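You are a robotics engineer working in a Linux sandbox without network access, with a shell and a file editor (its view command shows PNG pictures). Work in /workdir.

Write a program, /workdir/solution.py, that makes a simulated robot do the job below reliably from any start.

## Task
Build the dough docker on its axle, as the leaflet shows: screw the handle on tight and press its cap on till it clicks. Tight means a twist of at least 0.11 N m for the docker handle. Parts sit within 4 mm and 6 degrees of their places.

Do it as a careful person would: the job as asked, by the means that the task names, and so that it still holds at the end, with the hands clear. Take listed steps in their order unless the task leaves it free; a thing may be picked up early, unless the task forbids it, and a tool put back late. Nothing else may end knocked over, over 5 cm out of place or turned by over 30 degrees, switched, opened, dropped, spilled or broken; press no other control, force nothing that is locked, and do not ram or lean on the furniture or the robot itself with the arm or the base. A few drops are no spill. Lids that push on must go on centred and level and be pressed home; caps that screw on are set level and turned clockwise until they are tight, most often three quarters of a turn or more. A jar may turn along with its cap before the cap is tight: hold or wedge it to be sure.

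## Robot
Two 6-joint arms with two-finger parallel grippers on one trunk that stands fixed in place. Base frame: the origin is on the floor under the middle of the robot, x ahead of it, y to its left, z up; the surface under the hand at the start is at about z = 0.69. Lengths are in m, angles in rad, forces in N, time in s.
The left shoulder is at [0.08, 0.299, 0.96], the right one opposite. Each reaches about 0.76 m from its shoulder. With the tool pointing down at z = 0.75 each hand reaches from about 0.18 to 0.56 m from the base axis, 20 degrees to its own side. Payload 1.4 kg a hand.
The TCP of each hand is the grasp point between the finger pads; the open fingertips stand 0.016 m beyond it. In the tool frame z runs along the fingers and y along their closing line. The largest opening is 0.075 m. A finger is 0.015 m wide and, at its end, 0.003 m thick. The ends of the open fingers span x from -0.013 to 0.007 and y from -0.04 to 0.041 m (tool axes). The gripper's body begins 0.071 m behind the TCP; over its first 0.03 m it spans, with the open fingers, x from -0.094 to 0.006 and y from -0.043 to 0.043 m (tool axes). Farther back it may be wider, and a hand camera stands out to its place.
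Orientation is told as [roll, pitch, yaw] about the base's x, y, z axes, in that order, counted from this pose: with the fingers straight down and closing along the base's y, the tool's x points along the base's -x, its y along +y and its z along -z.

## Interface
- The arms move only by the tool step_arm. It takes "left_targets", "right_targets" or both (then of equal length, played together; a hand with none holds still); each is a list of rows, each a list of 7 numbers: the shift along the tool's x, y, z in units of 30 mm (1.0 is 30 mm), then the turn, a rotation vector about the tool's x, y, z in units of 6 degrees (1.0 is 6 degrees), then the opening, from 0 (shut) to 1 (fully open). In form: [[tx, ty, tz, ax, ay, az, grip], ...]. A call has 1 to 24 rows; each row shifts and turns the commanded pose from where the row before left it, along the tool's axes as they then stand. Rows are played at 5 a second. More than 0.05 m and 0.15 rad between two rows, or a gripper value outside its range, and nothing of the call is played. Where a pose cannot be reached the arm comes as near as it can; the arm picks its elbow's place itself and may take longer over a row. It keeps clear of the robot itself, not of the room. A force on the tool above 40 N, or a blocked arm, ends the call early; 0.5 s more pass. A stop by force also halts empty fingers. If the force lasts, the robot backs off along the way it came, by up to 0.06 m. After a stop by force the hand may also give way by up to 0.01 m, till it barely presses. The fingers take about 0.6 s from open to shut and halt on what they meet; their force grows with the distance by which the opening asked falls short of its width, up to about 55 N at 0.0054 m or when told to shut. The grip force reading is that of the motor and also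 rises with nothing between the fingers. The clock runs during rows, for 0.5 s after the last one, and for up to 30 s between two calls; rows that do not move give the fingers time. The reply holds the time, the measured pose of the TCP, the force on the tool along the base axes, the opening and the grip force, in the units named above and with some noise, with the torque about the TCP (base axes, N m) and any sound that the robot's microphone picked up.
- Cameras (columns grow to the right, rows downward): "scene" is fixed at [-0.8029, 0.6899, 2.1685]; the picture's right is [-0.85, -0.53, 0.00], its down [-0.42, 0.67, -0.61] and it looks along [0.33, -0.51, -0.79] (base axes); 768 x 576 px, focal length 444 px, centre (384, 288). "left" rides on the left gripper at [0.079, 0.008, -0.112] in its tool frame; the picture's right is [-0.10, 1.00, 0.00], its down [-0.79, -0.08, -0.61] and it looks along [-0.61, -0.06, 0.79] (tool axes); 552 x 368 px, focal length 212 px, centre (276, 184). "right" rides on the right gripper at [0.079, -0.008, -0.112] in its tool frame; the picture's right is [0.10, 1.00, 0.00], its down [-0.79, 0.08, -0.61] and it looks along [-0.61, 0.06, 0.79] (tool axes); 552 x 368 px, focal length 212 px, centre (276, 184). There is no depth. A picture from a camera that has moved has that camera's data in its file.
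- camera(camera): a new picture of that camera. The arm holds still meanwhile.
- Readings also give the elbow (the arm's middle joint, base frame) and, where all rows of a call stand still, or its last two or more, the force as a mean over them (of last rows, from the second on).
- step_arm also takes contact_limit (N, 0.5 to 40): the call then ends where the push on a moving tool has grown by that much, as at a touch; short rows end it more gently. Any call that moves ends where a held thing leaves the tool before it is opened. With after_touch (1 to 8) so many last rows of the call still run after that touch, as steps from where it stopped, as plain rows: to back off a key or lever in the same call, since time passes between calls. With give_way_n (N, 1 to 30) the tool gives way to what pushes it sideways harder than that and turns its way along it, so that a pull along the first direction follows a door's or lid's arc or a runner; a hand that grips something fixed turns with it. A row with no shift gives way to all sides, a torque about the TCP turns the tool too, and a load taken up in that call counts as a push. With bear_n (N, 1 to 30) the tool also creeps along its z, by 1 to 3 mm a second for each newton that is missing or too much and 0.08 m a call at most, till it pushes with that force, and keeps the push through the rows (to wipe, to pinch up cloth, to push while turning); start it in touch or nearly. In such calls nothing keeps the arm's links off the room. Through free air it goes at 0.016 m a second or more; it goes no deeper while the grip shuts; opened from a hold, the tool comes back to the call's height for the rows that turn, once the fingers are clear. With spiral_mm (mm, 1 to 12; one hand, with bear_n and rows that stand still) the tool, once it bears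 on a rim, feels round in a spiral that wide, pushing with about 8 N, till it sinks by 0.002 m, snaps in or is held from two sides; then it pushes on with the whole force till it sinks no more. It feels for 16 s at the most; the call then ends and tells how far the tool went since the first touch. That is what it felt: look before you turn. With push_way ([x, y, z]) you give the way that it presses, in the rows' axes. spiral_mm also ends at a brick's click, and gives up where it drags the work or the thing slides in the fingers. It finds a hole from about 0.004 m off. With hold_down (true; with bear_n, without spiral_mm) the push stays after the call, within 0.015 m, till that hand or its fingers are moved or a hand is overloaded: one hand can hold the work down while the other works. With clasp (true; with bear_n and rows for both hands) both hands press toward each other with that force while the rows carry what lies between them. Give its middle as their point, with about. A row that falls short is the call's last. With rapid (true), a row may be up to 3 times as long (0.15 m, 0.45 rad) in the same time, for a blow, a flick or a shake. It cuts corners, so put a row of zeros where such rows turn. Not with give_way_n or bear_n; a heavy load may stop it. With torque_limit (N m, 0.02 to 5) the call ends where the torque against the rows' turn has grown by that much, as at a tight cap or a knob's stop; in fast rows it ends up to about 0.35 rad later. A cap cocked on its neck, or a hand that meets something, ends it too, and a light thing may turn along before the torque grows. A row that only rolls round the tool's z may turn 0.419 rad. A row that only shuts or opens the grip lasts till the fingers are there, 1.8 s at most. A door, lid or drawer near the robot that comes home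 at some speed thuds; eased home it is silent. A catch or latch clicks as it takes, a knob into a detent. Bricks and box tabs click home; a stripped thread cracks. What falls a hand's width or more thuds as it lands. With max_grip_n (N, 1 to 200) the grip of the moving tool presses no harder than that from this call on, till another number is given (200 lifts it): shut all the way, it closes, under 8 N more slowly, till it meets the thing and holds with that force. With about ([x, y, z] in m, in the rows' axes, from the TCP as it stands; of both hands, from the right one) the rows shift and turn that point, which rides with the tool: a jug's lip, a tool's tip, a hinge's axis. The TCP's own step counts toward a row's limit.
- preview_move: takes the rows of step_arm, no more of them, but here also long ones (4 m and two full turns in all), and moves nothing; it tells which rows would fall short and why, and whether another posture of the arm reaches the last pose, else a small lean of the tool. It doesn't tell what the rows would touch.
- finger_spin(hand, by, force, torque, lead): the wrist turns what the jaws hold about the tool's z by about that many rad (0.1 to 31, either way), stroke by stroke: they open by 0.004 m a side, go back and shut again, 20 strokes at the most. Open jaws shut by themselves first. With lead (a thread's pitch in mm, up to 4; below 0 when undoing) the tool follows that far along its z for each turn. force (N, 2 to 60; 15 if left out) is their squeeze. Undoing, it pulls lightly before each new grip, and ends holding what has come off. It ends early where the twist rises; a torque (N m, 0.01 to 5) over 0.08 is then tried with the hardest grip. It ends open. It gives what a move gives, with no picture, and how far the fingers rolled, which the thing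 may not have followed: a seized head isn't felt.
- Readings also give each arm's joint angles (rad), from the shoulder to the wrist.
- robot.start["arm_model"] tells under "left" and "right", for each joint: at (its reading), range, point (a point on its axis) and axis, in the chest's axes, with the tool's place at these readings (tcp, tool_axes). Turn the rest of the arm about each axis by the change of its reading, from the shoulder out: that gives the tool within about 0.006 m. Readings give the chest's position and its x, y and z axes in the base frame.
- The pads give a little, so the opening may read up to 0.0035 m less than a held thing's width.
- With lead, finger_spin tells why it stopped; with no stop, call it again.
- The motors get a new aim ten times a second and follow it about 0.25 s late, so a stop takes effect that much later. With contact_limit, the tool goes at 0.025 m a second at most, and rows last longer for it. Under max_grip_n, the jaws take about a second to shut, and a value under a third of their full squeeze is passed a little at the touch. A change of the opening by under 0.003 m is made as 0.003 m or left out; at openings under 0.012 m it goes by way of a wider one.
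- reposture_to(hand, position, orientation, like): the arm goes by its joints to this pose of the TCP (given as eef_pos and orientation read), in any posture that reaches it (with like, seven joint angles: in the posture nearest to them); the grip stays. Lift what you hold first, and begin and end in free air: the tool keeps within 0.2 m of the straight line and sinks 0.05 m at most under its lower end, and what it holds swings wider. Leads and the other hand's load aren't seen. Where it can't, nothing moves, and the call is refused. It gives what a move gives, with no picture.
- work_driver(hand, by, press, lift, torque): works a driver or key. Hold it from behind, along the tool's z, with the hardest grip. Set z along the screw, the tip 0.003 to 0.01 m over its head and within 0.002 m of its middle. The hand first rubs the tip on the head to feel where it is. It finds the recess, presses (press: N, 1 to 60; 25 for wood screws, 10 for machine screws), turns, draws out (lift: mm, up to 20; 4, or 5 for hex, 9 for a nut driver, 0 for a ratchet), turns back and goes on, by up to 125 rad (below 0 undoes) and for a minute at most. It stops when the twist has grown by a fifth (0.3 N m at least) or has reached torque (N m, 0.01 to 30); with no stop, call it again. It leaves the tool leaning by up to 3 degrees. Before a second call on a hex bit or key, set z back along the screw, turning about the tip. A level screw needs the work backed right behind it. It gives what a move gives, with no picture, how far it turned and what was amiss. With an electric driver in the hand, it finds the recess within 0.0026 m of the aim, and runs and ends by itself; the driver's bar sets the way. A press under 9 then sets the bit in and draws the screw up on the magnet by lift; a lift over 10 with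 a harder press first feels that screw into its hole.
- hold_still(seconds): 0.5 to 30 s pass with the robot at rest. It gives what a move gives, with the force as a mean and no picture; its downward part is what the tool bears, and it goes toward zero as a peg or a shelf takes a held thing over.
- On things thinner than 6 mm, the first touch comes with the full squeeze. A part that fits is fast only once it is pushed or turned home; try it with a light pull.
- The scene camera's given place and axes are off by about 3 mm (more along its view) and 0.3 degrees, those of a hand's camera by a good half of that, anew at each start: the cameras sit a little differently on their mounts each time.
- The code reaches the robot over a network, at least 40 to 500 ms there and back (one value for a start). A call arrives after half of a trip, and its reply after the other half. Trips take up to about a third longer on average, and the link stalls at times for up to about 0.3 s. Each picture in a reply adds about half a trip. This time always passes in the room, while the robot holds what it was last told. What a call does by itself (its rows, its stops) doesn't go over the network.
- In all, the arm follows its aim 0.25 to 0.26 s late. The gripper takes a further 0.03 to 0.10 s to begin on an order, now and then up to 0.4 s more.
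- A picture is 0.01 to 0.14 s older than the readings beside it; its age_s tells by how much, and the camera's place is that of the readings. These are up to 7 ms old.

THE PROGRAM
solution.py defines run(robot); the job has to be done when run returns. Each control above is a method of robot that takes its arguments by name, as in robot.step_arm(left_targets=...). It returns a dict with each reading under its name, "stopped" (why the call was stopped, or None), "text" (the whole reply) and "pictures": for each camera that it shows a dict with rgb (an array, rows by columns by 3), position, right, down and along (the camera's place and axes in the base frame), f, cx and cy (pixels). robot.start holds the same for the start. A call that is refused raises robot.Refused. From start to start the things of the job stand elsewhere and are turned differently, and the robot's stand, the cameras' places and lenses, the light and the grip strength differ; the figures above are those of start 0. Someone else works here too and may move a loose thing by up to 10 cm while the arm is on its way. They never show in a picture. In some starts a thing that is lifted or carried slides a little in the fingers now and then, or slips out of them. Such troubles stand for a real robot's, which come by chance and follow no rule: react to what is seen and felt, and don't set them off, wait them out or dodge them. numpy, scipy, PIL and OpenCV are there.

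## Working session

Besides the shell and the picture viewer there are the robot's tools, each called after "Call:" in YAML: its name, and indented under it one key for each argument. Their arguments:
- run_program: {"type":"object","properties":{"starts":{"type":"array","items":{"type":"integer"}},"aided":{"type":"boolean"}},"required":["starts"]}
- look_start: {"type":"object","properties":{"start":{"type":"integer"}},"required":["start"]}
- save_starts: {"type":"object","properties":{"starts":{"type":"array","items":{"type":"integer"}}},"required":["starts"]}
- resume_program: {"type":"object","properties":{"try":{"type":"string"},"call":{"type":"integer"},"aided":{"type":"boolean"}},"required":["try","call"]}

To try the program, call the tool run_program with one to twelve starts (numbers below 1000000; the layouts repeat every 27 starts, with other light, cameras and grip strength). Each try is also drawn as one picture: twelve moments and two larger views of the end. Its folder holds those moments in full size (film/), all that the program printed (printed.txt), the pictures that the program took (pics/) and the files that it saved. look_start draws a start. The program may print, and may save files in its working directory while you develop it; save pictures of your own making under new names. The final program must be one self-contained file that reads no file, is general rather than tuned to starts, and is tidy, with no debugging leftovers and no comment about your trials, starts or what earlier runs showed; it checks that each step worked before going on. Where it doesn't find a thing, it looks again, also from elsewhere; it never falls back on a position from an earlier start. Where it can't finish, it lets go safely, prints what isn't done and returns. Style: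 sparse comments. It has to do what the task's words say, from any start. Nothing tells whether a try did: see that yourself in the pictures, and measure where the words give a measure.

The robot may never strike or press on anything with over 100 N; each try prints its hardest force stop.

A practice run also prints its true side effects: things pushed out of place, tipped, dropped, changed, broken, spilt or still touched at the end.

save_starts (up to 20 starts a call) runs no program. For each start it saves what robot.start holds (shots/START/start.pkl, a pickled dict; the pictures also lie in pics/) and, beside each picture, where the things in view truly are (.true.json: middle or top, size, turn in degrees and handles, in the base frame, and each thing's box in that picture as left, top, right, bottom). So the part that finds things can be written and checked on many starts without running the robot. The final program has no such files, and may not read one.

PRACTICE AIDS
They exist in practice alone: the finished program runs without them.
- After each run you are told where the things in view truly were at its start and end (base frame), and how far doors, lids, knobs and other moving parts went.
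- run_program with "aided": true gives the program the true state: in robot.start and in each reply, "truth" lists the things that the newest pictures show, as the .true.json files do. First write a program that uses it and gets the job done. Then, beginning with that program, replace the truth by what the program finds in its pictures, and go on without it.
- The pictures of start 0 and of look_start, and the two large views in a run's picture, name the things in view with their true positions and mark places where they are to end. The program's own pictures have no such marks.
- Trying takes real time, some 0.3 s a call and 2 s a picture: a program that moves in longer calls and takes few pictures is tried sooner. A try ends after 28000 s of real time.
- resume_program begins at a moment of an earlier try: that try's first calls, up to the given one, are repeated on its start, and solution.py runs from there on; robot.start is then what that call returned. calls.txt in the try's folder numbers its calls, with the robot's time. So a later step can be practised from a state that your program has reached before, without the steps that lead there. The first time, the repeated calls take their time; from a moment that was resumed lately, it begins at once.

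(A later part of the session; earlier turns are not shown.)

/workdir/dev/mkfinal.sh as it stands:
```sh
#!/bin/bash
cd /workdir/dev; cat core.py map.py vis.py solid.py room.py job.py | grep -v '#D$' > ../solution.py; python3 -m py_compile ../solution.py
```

```bash
cd /workdir/dev; ./mkfinal.sh; cd ..; python3 /tmp/lint.py; cp solution.py dev/final_v12.py; wc solution.py; grep -n '#' solution.py | cut -c1-190; grep -nE 'note\(|truth|trace|pickle|open\(|Rec' solution.py; cat dev/solid.py dev/room.py | grep -v '#D$'
```

```text
unused def run
  2089  13030 103229 solution.py
11:# Height of the board's top, and half its depth and length.
13:# Heights of the block's top, the axle's collar, its shoulder and its tip.
74:    # A sliding joint trails its command by FRICTION and by STRAIN for each N m of load, give or take SCATTER.
339:                # Either joint may stick, so the hand is not lowered on the strength of an unchecked lift.
356:                # The shoulder's swing draws the point in; down to via the elbow makes up for that.
631:# Outer radius, bore radius and thickness of the flat parts.
878:# Convex pieces from the top down, each with the weight of its outline.
1136:# Opening that the fingers read round each thing, and where it lies between them.
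1140:# The worst fit of an outline that counts; the tip's would slide down the rod.
1144:# How far off the axis a thing rests on its rim.
1211:    # Each view: bearing, reach and height of the hand, then its turn and lean.
1294:            # A wide search may take the part's lower edge for its upper one, so a long shift counts against a fit.
1305:            # A held part lies midway between the fingers, which tells where they are before the camera.
1688:            # Level fingertips have no corner to catch in a bore.
1967:            # A handle that stays behind wedges the jaws apart.
818:    x, y, width, height = cv2.boundingRect(valid.astype(np.uint8))


def square(half, corner, heights):
    return np.array([np.sqrt(2) * (half - corner) * heading(a) + corner * heading(a + b) + z * UP
                     for a in np.pi / 4 + np.arange(4) * np.pi / 2 for b in np.linspace(-1, 1, 4) * np.pi / 4 for z in heights])


# Convex pieces from the top down, each with the weight of its outline.
SOLIDS = {
    'handle': [(circle(0.0076, [0.035]), 1), (circle(0.0076, [0.035, 0.027]), 1), (square(0.0126, 0.0062, [0.027]), 1),
               (square(0.0126, 0.0062, [0.027, -0.029]), 1), (circle(0.012, [-0.029, -0.035]), 0.7)],
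    'tip': [(np.vstack([circle(0.003, [0]), circle(0.004, [-0.002, -0.012])]), 3), (circle(0.0048, [-0.012, -0.04]), 1)],
    'block': [(circle(0.0048, [0.16, 0.0275]), 1), (circle(0.0125, [0.0275]), 1), (square(0.038, 0.0005, [0]), 0.5),
              (square(0.038, 0.0005, [0, -0.045]), 1)]}
SOLIDS['rod'], SOLIDS['mounted'] = SOLIDS['block'][:2], SOLIDS['handle']
SOLIDS.update({kind: [(circle(radius, [height / 2, -height / 2]), 1)] for kind, (radius, _, height) in SHAPES.items()})
ON_SIDE = rot([0, np.pi / 2, 0])


def contour(picture, kind, p, axes):
    """Pixels, normals and weights along the visible outlines of a solid's pieces."""
    samples, fronts = [], []
    for points, weight in SOLIDS[kind][::1 if (picture.p - p) @ axes[:, 2] > 0 else -1]:
        uv = picture.pixels(p + points @ axes.T)
        hull = uv[cv2.convexHull(uv.astype(np.float32), returnPoints=False)[:, 0]]
        edges = np.vstack([hull[1:], hull[:1]]) - hull
        lengths = norm(edges) + 1e-9
        inward, ends = edges[:, ::-1] * [-1, 1] / lengths[:, None], np.cumsum(lengths)
        along = (np.arange(60) + 0.5) / 60 * ends[-1]
        k = np.searchsorted(ends, along)
        at = hull[k] + edges[k] * (1 - (ends[k] - along) / lengths[k])[:, None]
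        shown = np.full(60, weight * ends[-1])
        for normals, offsets in fronts:
            shown *= np.clip(-(at @ normals.T - offsets).min(1) - 0.2, 0, 1)
        fronts.append((inward, (inward * hull).sum(1)))
        samples.append(np.column_stack([at, inward[k], shown]))
    samples = np.vstack(samples).astype(np.float32)
    return samples[samples[:, 4] > 0]


def edginess(picture, samples, shifts, faint=0.04):
    """For each shift, how well the picture's edges run along the contour: 0 to 1."""
    uv = (samples[:, :2] + shifts[:, None]).astype(np.float32)
    slopes = cv2.remap(picture.slopes, uv, None, cv2.INTER_CUBIC if len(shifts) == 1 else cv2.INTER_LINEAR)
    normal, other = samples[:, 2], samples[:, 3]
    a, b, c, d = np.moveaxis(slopes, -1, 0)
    across = np.square(a * normal + c * other) + np.square(b * normal + d * other)
    sharp = np.sqrt(across) / (np.sqrt(3 * (a * a + b * b + c * c + d * d) - 2 * across) + faint)
    free = cv2.remap(picture.free.view(np.uint8), uv, None, cv2.INTER_NEAREST)
    return np.where(free, sharp, 0.02 / (0.02 + faint)) @ samples[:, 4] / samples[:, 4].sum()


class Outline:
    """A solid fitted to a picture's edges near p: level, or with a hinge sliding along its axis and tipping about p."""

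    def __init__(self, picture, kind, p, up, reach, spin=0.0, turning=False, hinge=None):
        self.kind, still = kind, np.zeros((1, 2))
        span = int(reach * picture.f / norm(p - picture.p)) + 1
        shifts = np.mgrid[-span:span + 1, -span:span + 1].reshape(2, -1).T
        shifts = shifts[norm(shifts) <= span]

        def pose(v):
            axes = up if hinge is None else rot(0.04 * v[3] * hinge) @ up
            normal = UP if hinge is None else cross(axes[:, 2], hinge)
            ray = picture.rays(picture.pixels(p) + v[:2])
            return picture.p + ray * ((p - picture.p) @ normal) / (ray @ normal), axes, 0.1 * v[2]

        def score(v, shifts=still, faint=0.15):
            at, axes, turn = pose(v)
            self.samples = contour(picture, kind, at, rot([0, 0, turn]) @ axes)
            return edginess(picture, self.samples, shifts, faint)

        tries = []
        turns = spin + np.arange(-4, 4) * np.pi / 16 if turning else [spin]
        for turn, tip in itertools.product(turns, [0] if hinge is None else range(-8, 9)):
            scores = score(np.r_[0, 0, turn / 0.1, tip], shifts, 0.04)
            tries.append((scores.max(), np.r_[shifts[scores.argmax()], turn / 0.1, tip]))
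        free = np.eye(4)[[True, True, turning, hinge is not None]]
        ways = [a + b for a, b in itertools.combinations([0 * free[0], *free, *-free], 2) if (a + b).any()]
        results = []
        for _, v in sorted(tries, key=lambda t: -t[0])[:2]:
            best = score(v)[0]
            for step in (0.8, 0.3, 0.1):
                for _ in range(8):
                    better, moved = max(((score(v + step * way)[0], v + step * way) for way in ways), key=lambda t: t[0])
                    if better <= best:
                        break
                    best, v = better, moved
            results.append((best, v))
        v = max(results, key=lambda t: t[0])[1]
        self.p, self.up, self.spin = pose(v)
        self.misfit, self.uv = 1 - score(v, faint=0.04)[0], picture.pixels(self.p)


def scan(pictures, kind, z, wood, taken=(), up=np.eye(3), plain=None):
    """Where a solid stands out best in all the pictures together, and by how much; wood and plain say where wood is and is not."""
    cell, tile = 0.003, 20
    places = np.stack(np.meshgrid(0.12 + cell * np.arange(200), -0.6 + cell * np.arange(440), [z]), -1)[:, :, 0]
    total, count, strange, marked = np.zeros((4, *places.shape[:2]), np.float32)
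    for picture in pictures:
        shown = picture.shows(places) & (norm(places - picture.p) < 0.6)
        scores = np.zeros_like(total)
        for row, column in itertools.product(range(0, 440, tile), range(0, 200, tile)):
            box = np.s_[row:row + tile, column:column + tile]
            if shown[box].any():
                here = places[box][shown[box]]
                samples = contour(picture, kind, here.mean(0), up)[::3]
                scores[box][shown[box]] = edginess(picture, samples, picture.pixels(here) - picture.pixels(here.mean(0)))
        scores = cv2.dilate(scores, np.ones((3, 3), np.uint8))[..., None]
        total += shown * (scores - smooth(scores, shown, 6))[..., 0]
        count += shown
        strange += shown * (picture.shows(places[:, :, None] + wood) & (picture.warmth_at(places[:, :, None] + wood) < 0.3)).mean(2)
        marked += shown if plain is None else shown * cv2.dilate(np.uint8(picture.warmth_at(places + plain) < 0.3), np.ones((3, 3)))
    total = cv2.GaussianBlur(total / (count + 2), (0, 0), 0.8) * np.sqrt(marked / np.maximum(count, 1))
    total[strange > 0.2 * count] = 0
    for p, radius in taken:
        total[norm(places[..., :2] - p[:2]) < radius] = 0
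    return places.reshape(-1, 3)[total.argmax()], total.max()


def hand_balls(width):
    """Centres (tool axes) and radii of balls that cover the hand, fingertips first."""
    finger = np.array([[0.001, 0.002, 0.012, 0.005], [-0.005, 0.006, -0.008, 0.011], [-0.012, 0.014, -0.032, 0.02],
                       [-0.018, 0.02, -0.058, 0.022], [-0.045, 0.01, -0.06, 0.018]]) + [0, width / 2, 0, 0]
    rails = [[x, y, -0.083, 0.018] for x, y in ((-0.083, 0.011), (-0.083, 0.032), (-0.047, 0.031), (-0.01, 0.028))]
    half = np.vstack([finger, rails])
    body = [[-0.044, 0, -0.12, 0.045], [-0.044, 0, -0.17, 0.045], [0.03, 0, -0.12, 0.03], [0.088, 0, -0.125, 0.032]]
    return np.vstack([np.stack([half, half * [1, -1, 1, 1]], 1).reshape(-1, 4), body])


def arm_balls(arm, q, width):
    """Centres and radii of balls over the hand, its load and the forearm."""
    hand = np.vstack([hand_balls(width)] + ([arm.held.balls()] if arm.held else []))
    p, R = arm.model(q)[:2]
    return np.vstack([p + hand[:, :3] @ R.T, forearm(arm.chain(q)[3])]), np.r_[hand[:, 3], [0.05] * 4]


def forearm(joints):
    return np.array([joints[4], joints[3], 0.7 * joints[3] + 0.3 * joints[2], 0.4 * joints[3] + 0.6 * joints[2]])


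def trunk_gap(arm, q):
    """How far the arm is from where the robot halts it before its own trunk, mast and shoulders."""
    guard = np.array([[x, side * y, -0.057, r] for x, y, r in ((-0.068, 0.04, 0.049), (-0.01, 0.047, 0.042)) for side in (-1, 1)]
                     + [[0.088, 0, -0.121, 0.037], [0.046, 0, -0.116, 0.035], [-0.046, 0, -0.173, 0.055], [0, 0, 0, 0.03]])
    p, R, _, joints = arm.chain(q)
    x, y, z = np.vstack([p + guard[:, :3] @ R.T, forearm(joints)]).T
    gaps = [outside(x - 0.145, np.abs(y) - 0.43, np.abs(z - 0.825) - 0.02), np.hypot(x + 0.08, y) - 0.05,
            outside(np.hypot(x - 0.06, np.abs(y) - 0.3) - 0.055, np.abs(z - 0.95) - 0.06)]
    return (np.min(gaps, 0) - np.r_[guard[:, 3], [0.05] * 4]).min()


def outside(*sides):
    """Distance from a box or post, given the distances beyond each pair of its sides."""
    sides = np.stack(np.broadcast_arrays(*sides), -1)
    return norm(np.maximum(sides, 0)) + np.minimum(sides.max(-1), 0)


class Room:
    """What the arms must keep clear of, and routes round it."""

    TUCKED = np.array([-0.15, 1.7, 1.2])

    def __init__(self, arms):
        self.arms, self.posts, self.block = arms, {}, None

    def local(self, points):
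        """Places in the board's axes, from the top of the block in its middle."""
        return (points - self.block.p) @ rot([0, 0, self.block.spin])

    def inland(self, points):
        """How far places lie inside the board's rim."""
        return (BOARD_HALF - np.abs(self.local(points)[..., :2])).min(-1)

    def fixed(self, points, but=()):
        """Distance of each point from the posts, the block, the leaflet and the wall."""
        x, y, z = points.T
        gaps = [outside(np.hypot(x - p[0], y - p[1]) - radius, z - top)
                for name, (p, radius, top) in self.posts.items() if name not in but]
        if self.block:
            x, y, z = self.local(points).T
            gaps += [outside(np.abs(x) - 0.038, np.abs(y) - 0.038, z), 0.425 - x,
                     np.max([0.45 * (z + 0.045) - 0.89 * (x - 0.225), np.abs(y) - 0.21, z - 0.215], 0)]
        else:
            gaps.append(z - TIP)
        return np.min(gaps, 0)

    def gaps(self, arm, q, width=None, but=()):
        """Each ball's distance from the things round it and the robot itself; then its height over the board."""
        centres, radii = arm_balls(arm, q, width or (arm.width if arm.held else arm.grip * OPENING))
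        gaps = [self.fixed(centres, but), trunk_gap(arm, q) + radii]
        if 'arm' not in but:
            other = self.arms[arm is self.arms[0]]
            if not np.array_equal(other.covered[0], other.q):
                other.covered = (other.q, *arm_balls(other, other.q, other.width))
            gaps.append((norm(centres[:, None] - other.covered[1]) - other.covered[2]).min(1) - 0.015)
        return np.min(gaps, 0) - radii, centres[:, 2] - radii - BOARD

    def clearance(self, arm, q, **how):
        return min(g.min() for g in self.gaps(arm, q, **how))

    def vias(self, arm, start, goal):
        """Postures to go round by: over the straight way, and for an empty hand also drawn in toward the shoulder."""
        dice = np.random.default_rng(0)
        (p, R), (to, axes) = arm.model(start)[:2], arm.model(goal)[:2]
        vias = []
        for t in np.clip(dice.uniform(-0.3, 1.3, 90), 0, 1):
            at = p + t * (to - p) + dice.normal(size=3) * dice.uniform(0, 0.07)
            at[2] += dice.uniform() * (max(p[2], to[2], TIP) + 0.07 - at[2])
            vias.append(arm.solve(at, rot(t * turn_of(axes @ R.T)) @ R, start + t * (goal - start)))
        drawn = start + (goal - start) * np.clip(dice.uniform(-0.3, 1.3, (20 if arm.held else 120, 1)), 0, 1)
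        drawn[:, 1:4] += dice.uniform(0, 1, (len(drawn), 1)) * (self.TUCKED - drawn[:, 1:4])
        drawn += dice.normal(size=drawn.shape) * [0.2, 0.15, 0.25, 0.2, 0.1, 0.1]
        vias += list(np.clip(drawn, arm.limits[:, 0] + 0.1, arm.limits[:, 1] - 0.1))
        return [q for q in vias if q is not None and q[2] > 0.65]

    def route(self, arm, start, goal, margin):
        """Corners of a short clear way in joint space, or None."""
        ends = [(q, self.clearance(arm, q) - 0.003) for q in (start, goal)]

        def clear(q):
            return self.clearance(arm, q) > min([margin] + [gap + 2 * margin * norm(q - end) for end, gap in ends])

        def passable(a, b):
            return all(clear(q) for q in np.linspace(a, b, int(np.abs(b - a).max() / 0.04) + 2))

        def length(*corners):
            return norm(np.diff(corners, axis=0) * [1, 1, 1, 0.3, 0.3, 0.3]).sum()

        if passable(start, goal):
            return [start, goal]
        outs, backs = [], []
        for via in sorted(filter(clear, self.vias(arm, start, goal)), key=lambda q: length(start, q, goal)):
            out, back = passable(start, via), passable(goal, via)
            if out and back:
                return [start, via, goal]
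            outs += [via] * out
            backs += [via] * back
        pairs = sorted(itertools.product(outs, backs), key=lambda pair: length(start, *pair, goal))
        return next(([start, a, b, goal] for a, b in pairs[:150] if passable(a, b)), None)

    def travel(self, arm, goal):
        if goal is None:
            raise Trouble('a place is out of reach')
        corners = self.route(arm, arm.q, goal, 0.025) or self.route(arm, arm.q, goal, 0.012)
        if corners is None:
            raise Trouble('no clear way')
        path = [arm.q]
        for a, b in zip(corners, corners[1:]):
            count = int(np.abs(b - a).max() / 0.055) + 2
            path += [a + (b - a) * (0.6 * t + 0.4 * t * t * (3 - 2 * t)) for t in np.arange(1, count + 1) / count] + [b]
        if not arm.follow(path[1:]) or norm(arm.force) > BUMP:
            arm.restart()
            arm.follow(path[np.argmin(norm(path - arm.q))::-1][:10])
            raise Trouble('the arm met something')
        if np.abs(arm.q - goal).max() > 0.03:
            arm.follow(np.linspace(arm.q, goal, 5)[1:])

    def park(self, arm):
        goal = np.r_[-0.5, self.TUCKED, 1.57, 0]
        if np.abs(arm.q - goal).max() > 0.1:
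            self.travel(arm, goal)Traceback (most recent call last):
  File "/tmp/lint.py", line 23, in <module>
    if not attrs_load[x.id] and not names[x.id]: print('unused class attr',x.id)
                      ^^^^
AttributeError: 'Tuple' object has no attribute 'id'
```

Call:
run_program:
  starts: [2015,2016,2017,2018,2019,2020,2021,2022]

```text
start 2015: the program ran to its end; ended at 2102 s after 962 calls; force stops 0; side effects: none; picture: runs/048_start2015/film.png
truly, at the start (base frame, m): end flange middle [0.354, 0.125, 0.706], turned -90.0 degrees; pin wheel middle [0.604, 0.193, 0.706], turned 45.0 degrees; spacer ring middle [0.569, -0.02, 0.706], turned -56.0 degrees; pin wheel middle [0.585, 0.333, 0.706], turned -59.0 degrees; spacer ring middle [0.559, -0.09, 0.706], turned -22.0 degrees; pin wheel middle [0.481, 0.404, 0.706], turned 92.0 degrees; pin wheel middle [0.486, 0.187, 0.706], turned -177.0 degrees; spacer ring middle [0.53, 0.088, 0.706], turned -18.0 degrees; pin wheel middle [0.484, 0.315, 0.706], turned 63.0 degrees; spacer ring middle [0.479, -0.1, 0.706], turned 80.0 degrees; pin wheel middle [0.365, 0.403, 0.706], turned -44.0 degrees; spacer ring middle [0.494, -0.17, 0.706], turned 114.0 degrees; pin wheel middle [0.299, 0.22, 0.706], turned -75.0 degrees; end flange middle [0.354, 0.045, 0.706], turned 148.0 degrees; docker handle middle [0.534, -0.235, 0.737], turned -90.0 degrees; handle cap middle [0.436, -0.037, 0.708], turned 39.0 degrees
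truly, at the end (base frame, m): end flange middle [0.459, 0.09, 0.779], turned -106.0 degrees; pin wheel middle [0.459, 0.09, 0.805], turned 7.0 degrees; pin wheel middle [0.459, 0.09, 0.856], turned -120.0 degrees; pin wheel middle [0.459, 0.09, 0.872], turned 32.0 degrees; pin wheel middle [0.459, 0.09, 0.788], turned -178.0 degrees; pin wheel middle [0.459, 0.09, 0.839], turned 33.0 degrees; pin wheel middle [0.459, 0.09, 0.889], turned -88.0 degrees; pin wheel middle [0.459, 0.09, 0.822], turned -92.0 degrees; end flange middle [0.459, 0.09, 0.898], turned 145.0 degrees; docker handle middle [0.459, 0.09, 0.942], turned 16.0 degrees; handle cap middle [0.459, 0.09, 0.975], turned 36.0 degrees
The docker is built.

start 2016: the program ran to its end; ended at 1771 s after 863 calls; force stops 0; side effects: none; picture: runs/048_start2016/film.png
truly, at the start (base frame, m): end flange middle [0.304, 0.175, 0.706], turned -90.0 degrees; pin wheel middle [0.592, 0.445, 0.706], turned 94.0 degrees; spacer ring middle [0.519, 0.03, 0.706], turned -56.0 degrees; pin wheel middle [0.524, 0.273, 0.706], turned 173.0 degrees; spacer ring middle [0.509, -0.04, 0.706], turned -22.0 degrees; pin wheel middle [0.431, 0.496, 0.706], turned 75.0 degrees; spacer ring middle [0.524, -0.11, 0.706], turned 12.0 degrees; pin wheel middle [0.345, 0.269, 0.706], turned 26.0 degrees; spacer ring middle [0.443, 0.057, 0.706], turned 52.0 degrees; pin wheel middle [0.434, 0.365, 0.706], turned 63.0 degrees; spacer ring middle [0.429, -0.05, 0.706], turned 80.0 degrees; pin wheel middle [0.346, 0.469, 0.706], turned 114.0 degrees; spacer ring middle [0.444, -0.12, 0.706], turned 114.0 degrees; pin wheel middle [0.341, 0.375, 0.706], turned -106.0 degrees; end flange middle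 [0.304, 0.095, 0.706], turned 148.0 degrees; docker handle middle [0.484, -0.185, 0.737], turned -90.0 degrees
truly, at the end (base frame, m): end flange middle [0.409, 0.14, 0.779], turned -90.0 degrees; pin wheel middle [0.408, 0.14, 0.856], turned 29.0 degrees; pin wheel middle [0.409, 0.14, 0.805], turned 119.0 degrees; pin wheel middle [0.409, 0.14, 0.872], turned 1.0 degrees; pin wheel middle [0.409, 0.14, 0.788], turned -54.0 degrees; pin wheel middle [0.409, 0.14, 0.822], turned 3.0 degrees; pin wheel middle [0.409, 0.14, 0.839], turned 30.0 degrees; pin wheel middle [0.409, 0.139, 0.889], turned 150.0 degrees; end flange middle [0.409, 0.139, 0.898], turned 141.0 degrees; docker handle middle [0.409, 0.14, 0.942], turned 21.0 degrees; handle cap middle [0.409, 0.14, 0.975], turned -100.0 degrees; floured tray middle [0.498, -0.512, 0.707], turned -89.0 degrees; docker axle middle [0.409, 0.14, 0.81], turned -90.0 degrees
The docker is built.

start 2017: the program ran to its end; ended at 2010 s after 860 calls; force stops 0; side effects: none; picture: runs/048_start2017/film.png
truly, at the start (base frame, m): end flange middle [0.254, 0.175, 0.706], turned -90.0 degrees; pin wheel middle [0.244, 0.34, 0.706], turned -160.0 degrees; spacer ring middle [0.469, 0.03, 0.706], turned -56.0 degrees; pin wheel middle [0.541, 0.414, 0.706], turned -45.0 degrees; spacer ring middle [0.459, -0.04, 0.706], turned -22.0 degrees; pin wheel middle [0.282, 0.426, 0.706], turned 117.0 degrees; spacer ring middle [0.474, -0.11, 0.706], turned 12.0 degrees; pin wheel middle [0.497, 0.209, 0.706], turned 12.0 degrees; spacer ring middle [0.407, -0.005, 0.706], turned -26.0 degrees; pin wheel middle [0.384, 0.365, 0.706], turned 63.0 degrees; spacer ring middle [0.379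, -0.05, 0.706], turned 80.0 degrees; pin wheel middle [0.424, 0.472, 0.706], turned 60.0 degrees; spacer ring middle [0.394, -0.12, 0.706], turned 114.0 degrees; pin wheel middle [0.301, 0.538, 0.706], turned 10.0 degrees; end flange middle [0.254, 0.095, 0.706], turned 148.0 degrees; docker handle middle [0.434, -0.185, 0.737], turned -90.0 degrees
truly, at the end (base frame, m): end flange middle [0.359, 0.14, 0.779], turned -66.0 degrees; pin wheel middle [0.359, 0.14, 0.889], turned -150.0 degrees; pin wheel middle [0.359, 0.14, 0.822], turned -96.0 degrees; pin wheel middle [0.359, 0.139, 0.872], turned 147.0 degrees; pin wheel middle [0.359, 0.14, 0.788], turned -30.0 degrees; pin wheel middle [0.359, 0.14, 0.805], turned 6.0 degrees; pin wheel middle [0.359, 0.14, 0.839], turned -2.0 degrees; pin wheel middle [0.359, 0.14, 0.855], turned -93.0 degrees; end flange middle [0.359, 0.14, 0.898], turned -148.0 degrees; docker handle middle [0.359, 0.14, 0.942], turned 18.0 degrees; handle cap middle [0.359, 0.14, 0.975], turned -174.0 degrees; floured tray middle [0.46, -0.506, 0.707], turned -87.0 degrees; docker axle middle [0.359, 0.14, 0.81], turned -90.0 degrees
The docker is built.

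start 2018: the program ran to its end; ended at 2064 s after 847 calls; force stops 0; side effects: none; picture: runs/048_start2018/film.png
truly, at the start (base frame, m): end flange middle [0.304, 0.175, 0.706], turned -90.0 degrees; pin wheel middle [0.376, 0.24, 0.706], turned 0.0 degrees; spacer ring middle [0.519, 0.03, 0.706], turned -56.0 degrees; pin wheel middle [0.588, 0.433, 0.706], turned 20.0 degrees; spacer ring middle [0.509, -0.04, 0.706], turned -22.0 degrees; pin wheel middle [0.585, 0.514, 0.706], turned 170.0 degrees; spacer ring middle [0.524, -0.11, 0.706], turned 12.0 degrees; pin wheel middle [0.236, 0.251, 0.706], turned -90.0 degrees; spacer ring middle [0.396, 0.034, 0.706], turned -153.0 degrees; pin wheel middle [0.398, 0.377, 0.706], turned 166.0 degrees; spacer ring middle [0.429, -0.05, 0.706], turned 80.0 degrees; pin wheel middle [0.357, 0.54, 0.706], turned 56.0 degrees; spacer ring middle [0.444, -0.12, 0.706], turned 114.0 degrees; pin wheel middle [0.282, 0.376, 0.706], turned -42.0 degrees; end flange middle [0.304, 0.095, 0.706], turned 148.0 degrees; docker handle middle [0.484, -0.185, 0.737], turned -90.0 degrees
truly, at the end (base frame, m): pin wheel middle [0.409, 0.14, 0.788], turned -27.0 degrees; pin wheel middle [0.409, 0.14, 0.822], turned -27.0 degrees; pin wheel middle [0.409, 0.14, 0.856], turned 86.0 degrees; pin wheel middle [0.409, 0.14, 0.872], turned -149.0 degrees; pin wheel middle [0.409, 0.14, 0.805], turned 119.0 degrees; pin wheel middle [0.409, 0.14, 0.839], turned -27.0 degrees; pin wheel middle [0.409, 0.14, 0.889], turned -87.0 degrees; end flange middle [0.409, 0.14, 0.898], turned 155.0 degrees; docker handle middle [0.409, 0.14, 0.942], turned 20.0 degrees; handle cap middle [0.409, 0.14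, 0.975], turned -106.0 degrees; floured tray middle [0.496, -0.528, 0.707], turned -90.0 degrees; docker axle middle [0.409, 0.14, 0.81], turned -90.0 degrees
The docker is built.

start 2019: the program ran to its end; ended at 2381 s after 934 calls; force stops 0; side effects: none; picture: runs/048_start2019/film.png
truly, at the start (base frame, m): end flange middle [0.354, 0.025, 0.706], turned -90.0 degrees; pin wheel middle [0.336, 0.189, 0.706], turned 172.0 degrees; spacer ring middle [0.569, -0.12, 0.706], turned -56.0 degrees; pin wheel middle [0.543, 0.047, 0.706], turned -80.0 degrees; spacer ring middle [0.559, -0.19, 0.706], turned -22.0 degrees; pin wheel middle [0.452, 0.397, 0.706], turned 174.0 degrees; spacer ring middle [0.574, -0.26, 0.706], turned 12.0 degrees; pin wheel middle [0.38, 0.308, 0.706], turned 102.0 degrees; spacer ring middle [0.422, -0.092, 0.706], turned 82.0 degrees; pin wheel middle [0.484, 0.215, 0.706], turned 63.0 degrees; spacer ring middle [0.479, -0.2, 0.706], turned 80.0 degrees; pin wheel middle [0.653, 0.312, 0.705], turned -59.0 degrees; spacer ring middle [0.494, -0.27, 0.706], turned 114.0 degrees; pin wheel middle [0.298, 0.104, 0.706], turned -30.0 degrees; end flange middle [0.354, -0.055, 0.706], turned 148.0 degrees; docker handle middle [0.534, -0.335, 0.737], turned -90.0 degrees
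truly, at the end (base frame, m): pin wheel middle [0.459, -0.01, 0.839], turned 151.0 degrees; pin wheel middle [0.459, -0.01, 0.788], turned -8.0 degrees; pin wheel middle [0.459, -0.01, 0.872], turned 117.0 degrees; pin wheel middle [0.459, -0.01, 0.856], turned 60.0 degrees; pin wheel middle [0.459, -0.01, 0.822], turned 33.0 degrees; pin wheel middle [0.459, -0.01, 0.889], turned -92.0 degrees; pin wheel middle [0.459, -0.01, 0.805], turned -26.0 degrees; end flange middle [0.459, -0.009, 0.898], turned 153.0 degrees; docker handle middle [0.459, -0.01, 0.942], turned 7.0 degrees; handle cap middle [0.459, -0.01, 0.975], turned -80.0 degrees
truly, parts that move: biscuit box inner wall turns from 90 (shut) to 0 (open) degrees: -0 at the start, -0 to -0 on the way, -0 at the end
The docker is built.

start 2020: the program ran to its end; ended at 1909 s after 912 calls; force stops 0; side effects: none; picture: runs/048_start2020/film.png
truly, at the start (base frame, m): end flange middle [0.354, 0.075, 0.706], turned -90.0 degrees; pin wheel middle [0.6, 0.147, 0.706], turned 59.0 degrees; spacer ring middle [0.569, -0.07, 0.706], turned -56.0 degrees; pin wheel middle [0.585, 0.354, 0.706], turned 139.0 degrees; spacer ring middle [0.559, -0.14, 0.706], turned -22.0 degrees; pin wheel middle [0.36, 0.263, 0.706], turned 74.0 degrees; spacer ring middle [0.574, -0.21, 0.706], turned 12.0 degrees; pin wheel middle [0.438, 0.338, 0.706], turned 85.0 degrees; spacer ring middle [0.521, -0.055, 0.706], turned 173.0 degrees; pin wheel middle [0.498, 0.256, 0.706], turned 89.0 degrees; spacer ring middle [0.479, -0.15, 0.706], turned 80.0 degrees; pin wheel middle [0.589, 0.255, 0.706], turned 143.0 degrees; spacer ring middle [0.494, -0.22, 0.706], turned 114.0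 degrees; pin wheel middle [0.329, 0.184, 0.706], turned -175.0 degrees; end flange middle [0.354, -0.005, 0.706], turned 148.0 degrees; docker handle middle [0.534, -0.285, 0.737], turned -90.0 degrees
truly, at the end (base frame, m): pin wheel middle [0.459, 0.041, 0.788], turned 30.0 degrees; pin wheel middle [0.459, 0.04, 0.889], turned 94.0 degrees; pin wheel middle [0.459, 0.04, 0.839], turned 28.0 degrees; pin wheel middle [0.459, 0.04, 0.872], turned 31.0 degrees; pin wheel middle [0.458, 0.04, 0.822], turned 57.0 degrees; pin wheel middle [0.459, 0.04, 0.856], turned 92.0 degrees; pin wheel middle [0.459, 0.04, 0.805], turned -175.0 degrees; end flange middle [0.459, 0.04, 0.898], turned 150.0 degrees; docker handle middle [0.459, 0.04, 0.942], turned 14.0 degrees; handle cap middle [0.459, 0.04, 0.975], turned 33.0 degrees
The docker is built.

start 2021: the program ran to its end; ended at 2244 s after 975 calls; force stops 0; side effects: none; picture: runs/048_start2021/film.png
truly, at the start (base frame, m): end flange middle [0.354, 0.175, 0.706], turned -90.0 degrees; pin wheel middle [0.579, 0.345, 0.706], turned 74.0 degrees; spacer ring middle [0.569, 0.03, 0.706], turned -56.0 degrees; pin wheel middle [0.594, 0.533, 0.706], turned -114.0 degrees; spacer ring middle [0.559, -0.04, 0.706], turned -22.0 degrees; pin wheel middle [0.558, 0.228, 0.706], turned 175.0 degrees; spacer ring middle [0.574, -0.11, 0.706], turned 12.0 degrees; pin wheel middle [0.487, 0.556, 0.706], turned 96.0 degrees; spacer ring middle [0.489, 0.025, 0.706], turned 46.0 degrees; pin wheel middle [0.484, 0.365, 0.706], turned 63.0 degrees; spacer ring middle [0.479, -0.05, 0.706], turned 80.0 degrees; pin wheel middle [0.377, 0.506, 0.706], turned -34.0 degrees; spacer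 ring middle [0.494, -0.12, 0.706], turned 114.0 degrees; pin wheel middle [0.345, 0.397, 0.706], turned 51.0 degrees; end flange middle [0.354, 0.095, 0.706], turned 148.0 degrees; docker handle middle [0.534, -0.185, 0.737], turned -90.0 degrees
truly, at the end (base frame, m): end flange middle [0.459, 0.139, 0.779], turned -117.0 degrees; pin wheel middle [0.459, 0.14, 0.822], turned 30.0 degrees; pin wheel middle [0.459, 0.14, 0.839], turned 179.0 degrees; pin wheel middle [0.459, 0.14, 0.788], turned 152.0 degrees; pin wheel middle [0.459, 0.14, 0.856], turned 28.0 degrees; pin wheel middle [0.459, 0.14, 0.805], turned 2.0 degrees; pin wheel middle [0.459, 0.14, 0.889], turned -125.0 degrees; pin wheel middle [0.459, 0.14, 0.872], turned -3.0 degrees; end flange middle [0.459, 0.14, 0.898], turned 134.0 degrees; docker handle middle [0.459, 0.14, 0.942], turned 21.0 degrees; handle cap middle [0.459, 0.14, 0.975], turned -50.0 degrees; docker axle middle [0.459, 0.14, 0.81], turned -90.0 degrees
The docker is built.

start 2022: the program ran to its end; ended at 1760 s after 856 calls; force stops 0; side effects: none; picture: runs/048_start2022/film.png
truly, at the start (base frame, m): end flange middle [0.304, 0.175, 0.706], turned -90.0 degrees; pin wheel middle [0.541, 0.352, 0.706], turned -27.0 degrees; spacer ring middle [0.519, 0.03, 0.706], turned -56.0 degrees; pin wheel middle [0.292, 0.399, 0.706], turned 59.0 degrees; spacer ring middle [0.509, -0.04, 0.706], turned -22.0 degrees; pin wheel middle [0.55, 0.505, 0.706], turned 166.0 degrees; spacer ring middle [0.524, -0.11, 0.706], turned 12.0 degrees; pin wheel middle [0.43, 0.251, 0.706], turned 177.0 degrees; spacer ring middle [0.405, 0.005, 0.706], turned 101.0 degrees; pin wheel middle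 [0.434, 0.365, 0.706], turned 63.0 degrees; spacer ring middle [0.429, -0.05, 0.706], turned 80.0 degrees; pin wheel middle [0.382, 0.484, 0.706], turned 101.0 degrees; spacer ring middle [0.444, -0.12, 0.706], turned 114.0 degrees; pin wheel middle [0.331, 0.297, 0.706], turned 64.0 degrees; end flange middle [0.304, 0.095, 0.706], turned 148.0 degrees; docker handle middle [0.484, -0.185, 0.737], turned -90.0 degrees
truly, at the end (base frame, m): end flange middle [0.409, 0.14, 0.779], turned -102.0 degrees; pin wheel middle [0.409, 0.14, 0.822], turned -98.0 degrees; pin wheel middle [0.409, 0.139, 0.889], turned 86.0 degrees; pin wheel middle [0.409, 0.14, 0.872], turned 86.0 degrees; pin wheel middle [0.409, 0.14, 0.788], turned 146.0 degrees; pin wheel middle [0.409, 0.14, 0.856], turned -4.0 degrees; pin wheel middle [0.409, 0.14, 0.839], turned 32.0 degrees; pin wheel middle [0.409, 0.14, 0.805], turned 57.0 degrees; end flange middle [0.409, 0.14, 0.898], turned 139.0 degrees; docker handle middle [0.409, 0.14, 0.942], turned 21.0 degrees; handle cap middle [0.409, 0.14, 0.975], turned 91.0 degrees; floured tray middle [0.505, -0.508, 0.707], turned -87.0 degrees; docker axle middle [0.409, 0.14, 0.81], turned -90.0 degrees
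The docker is built.
```

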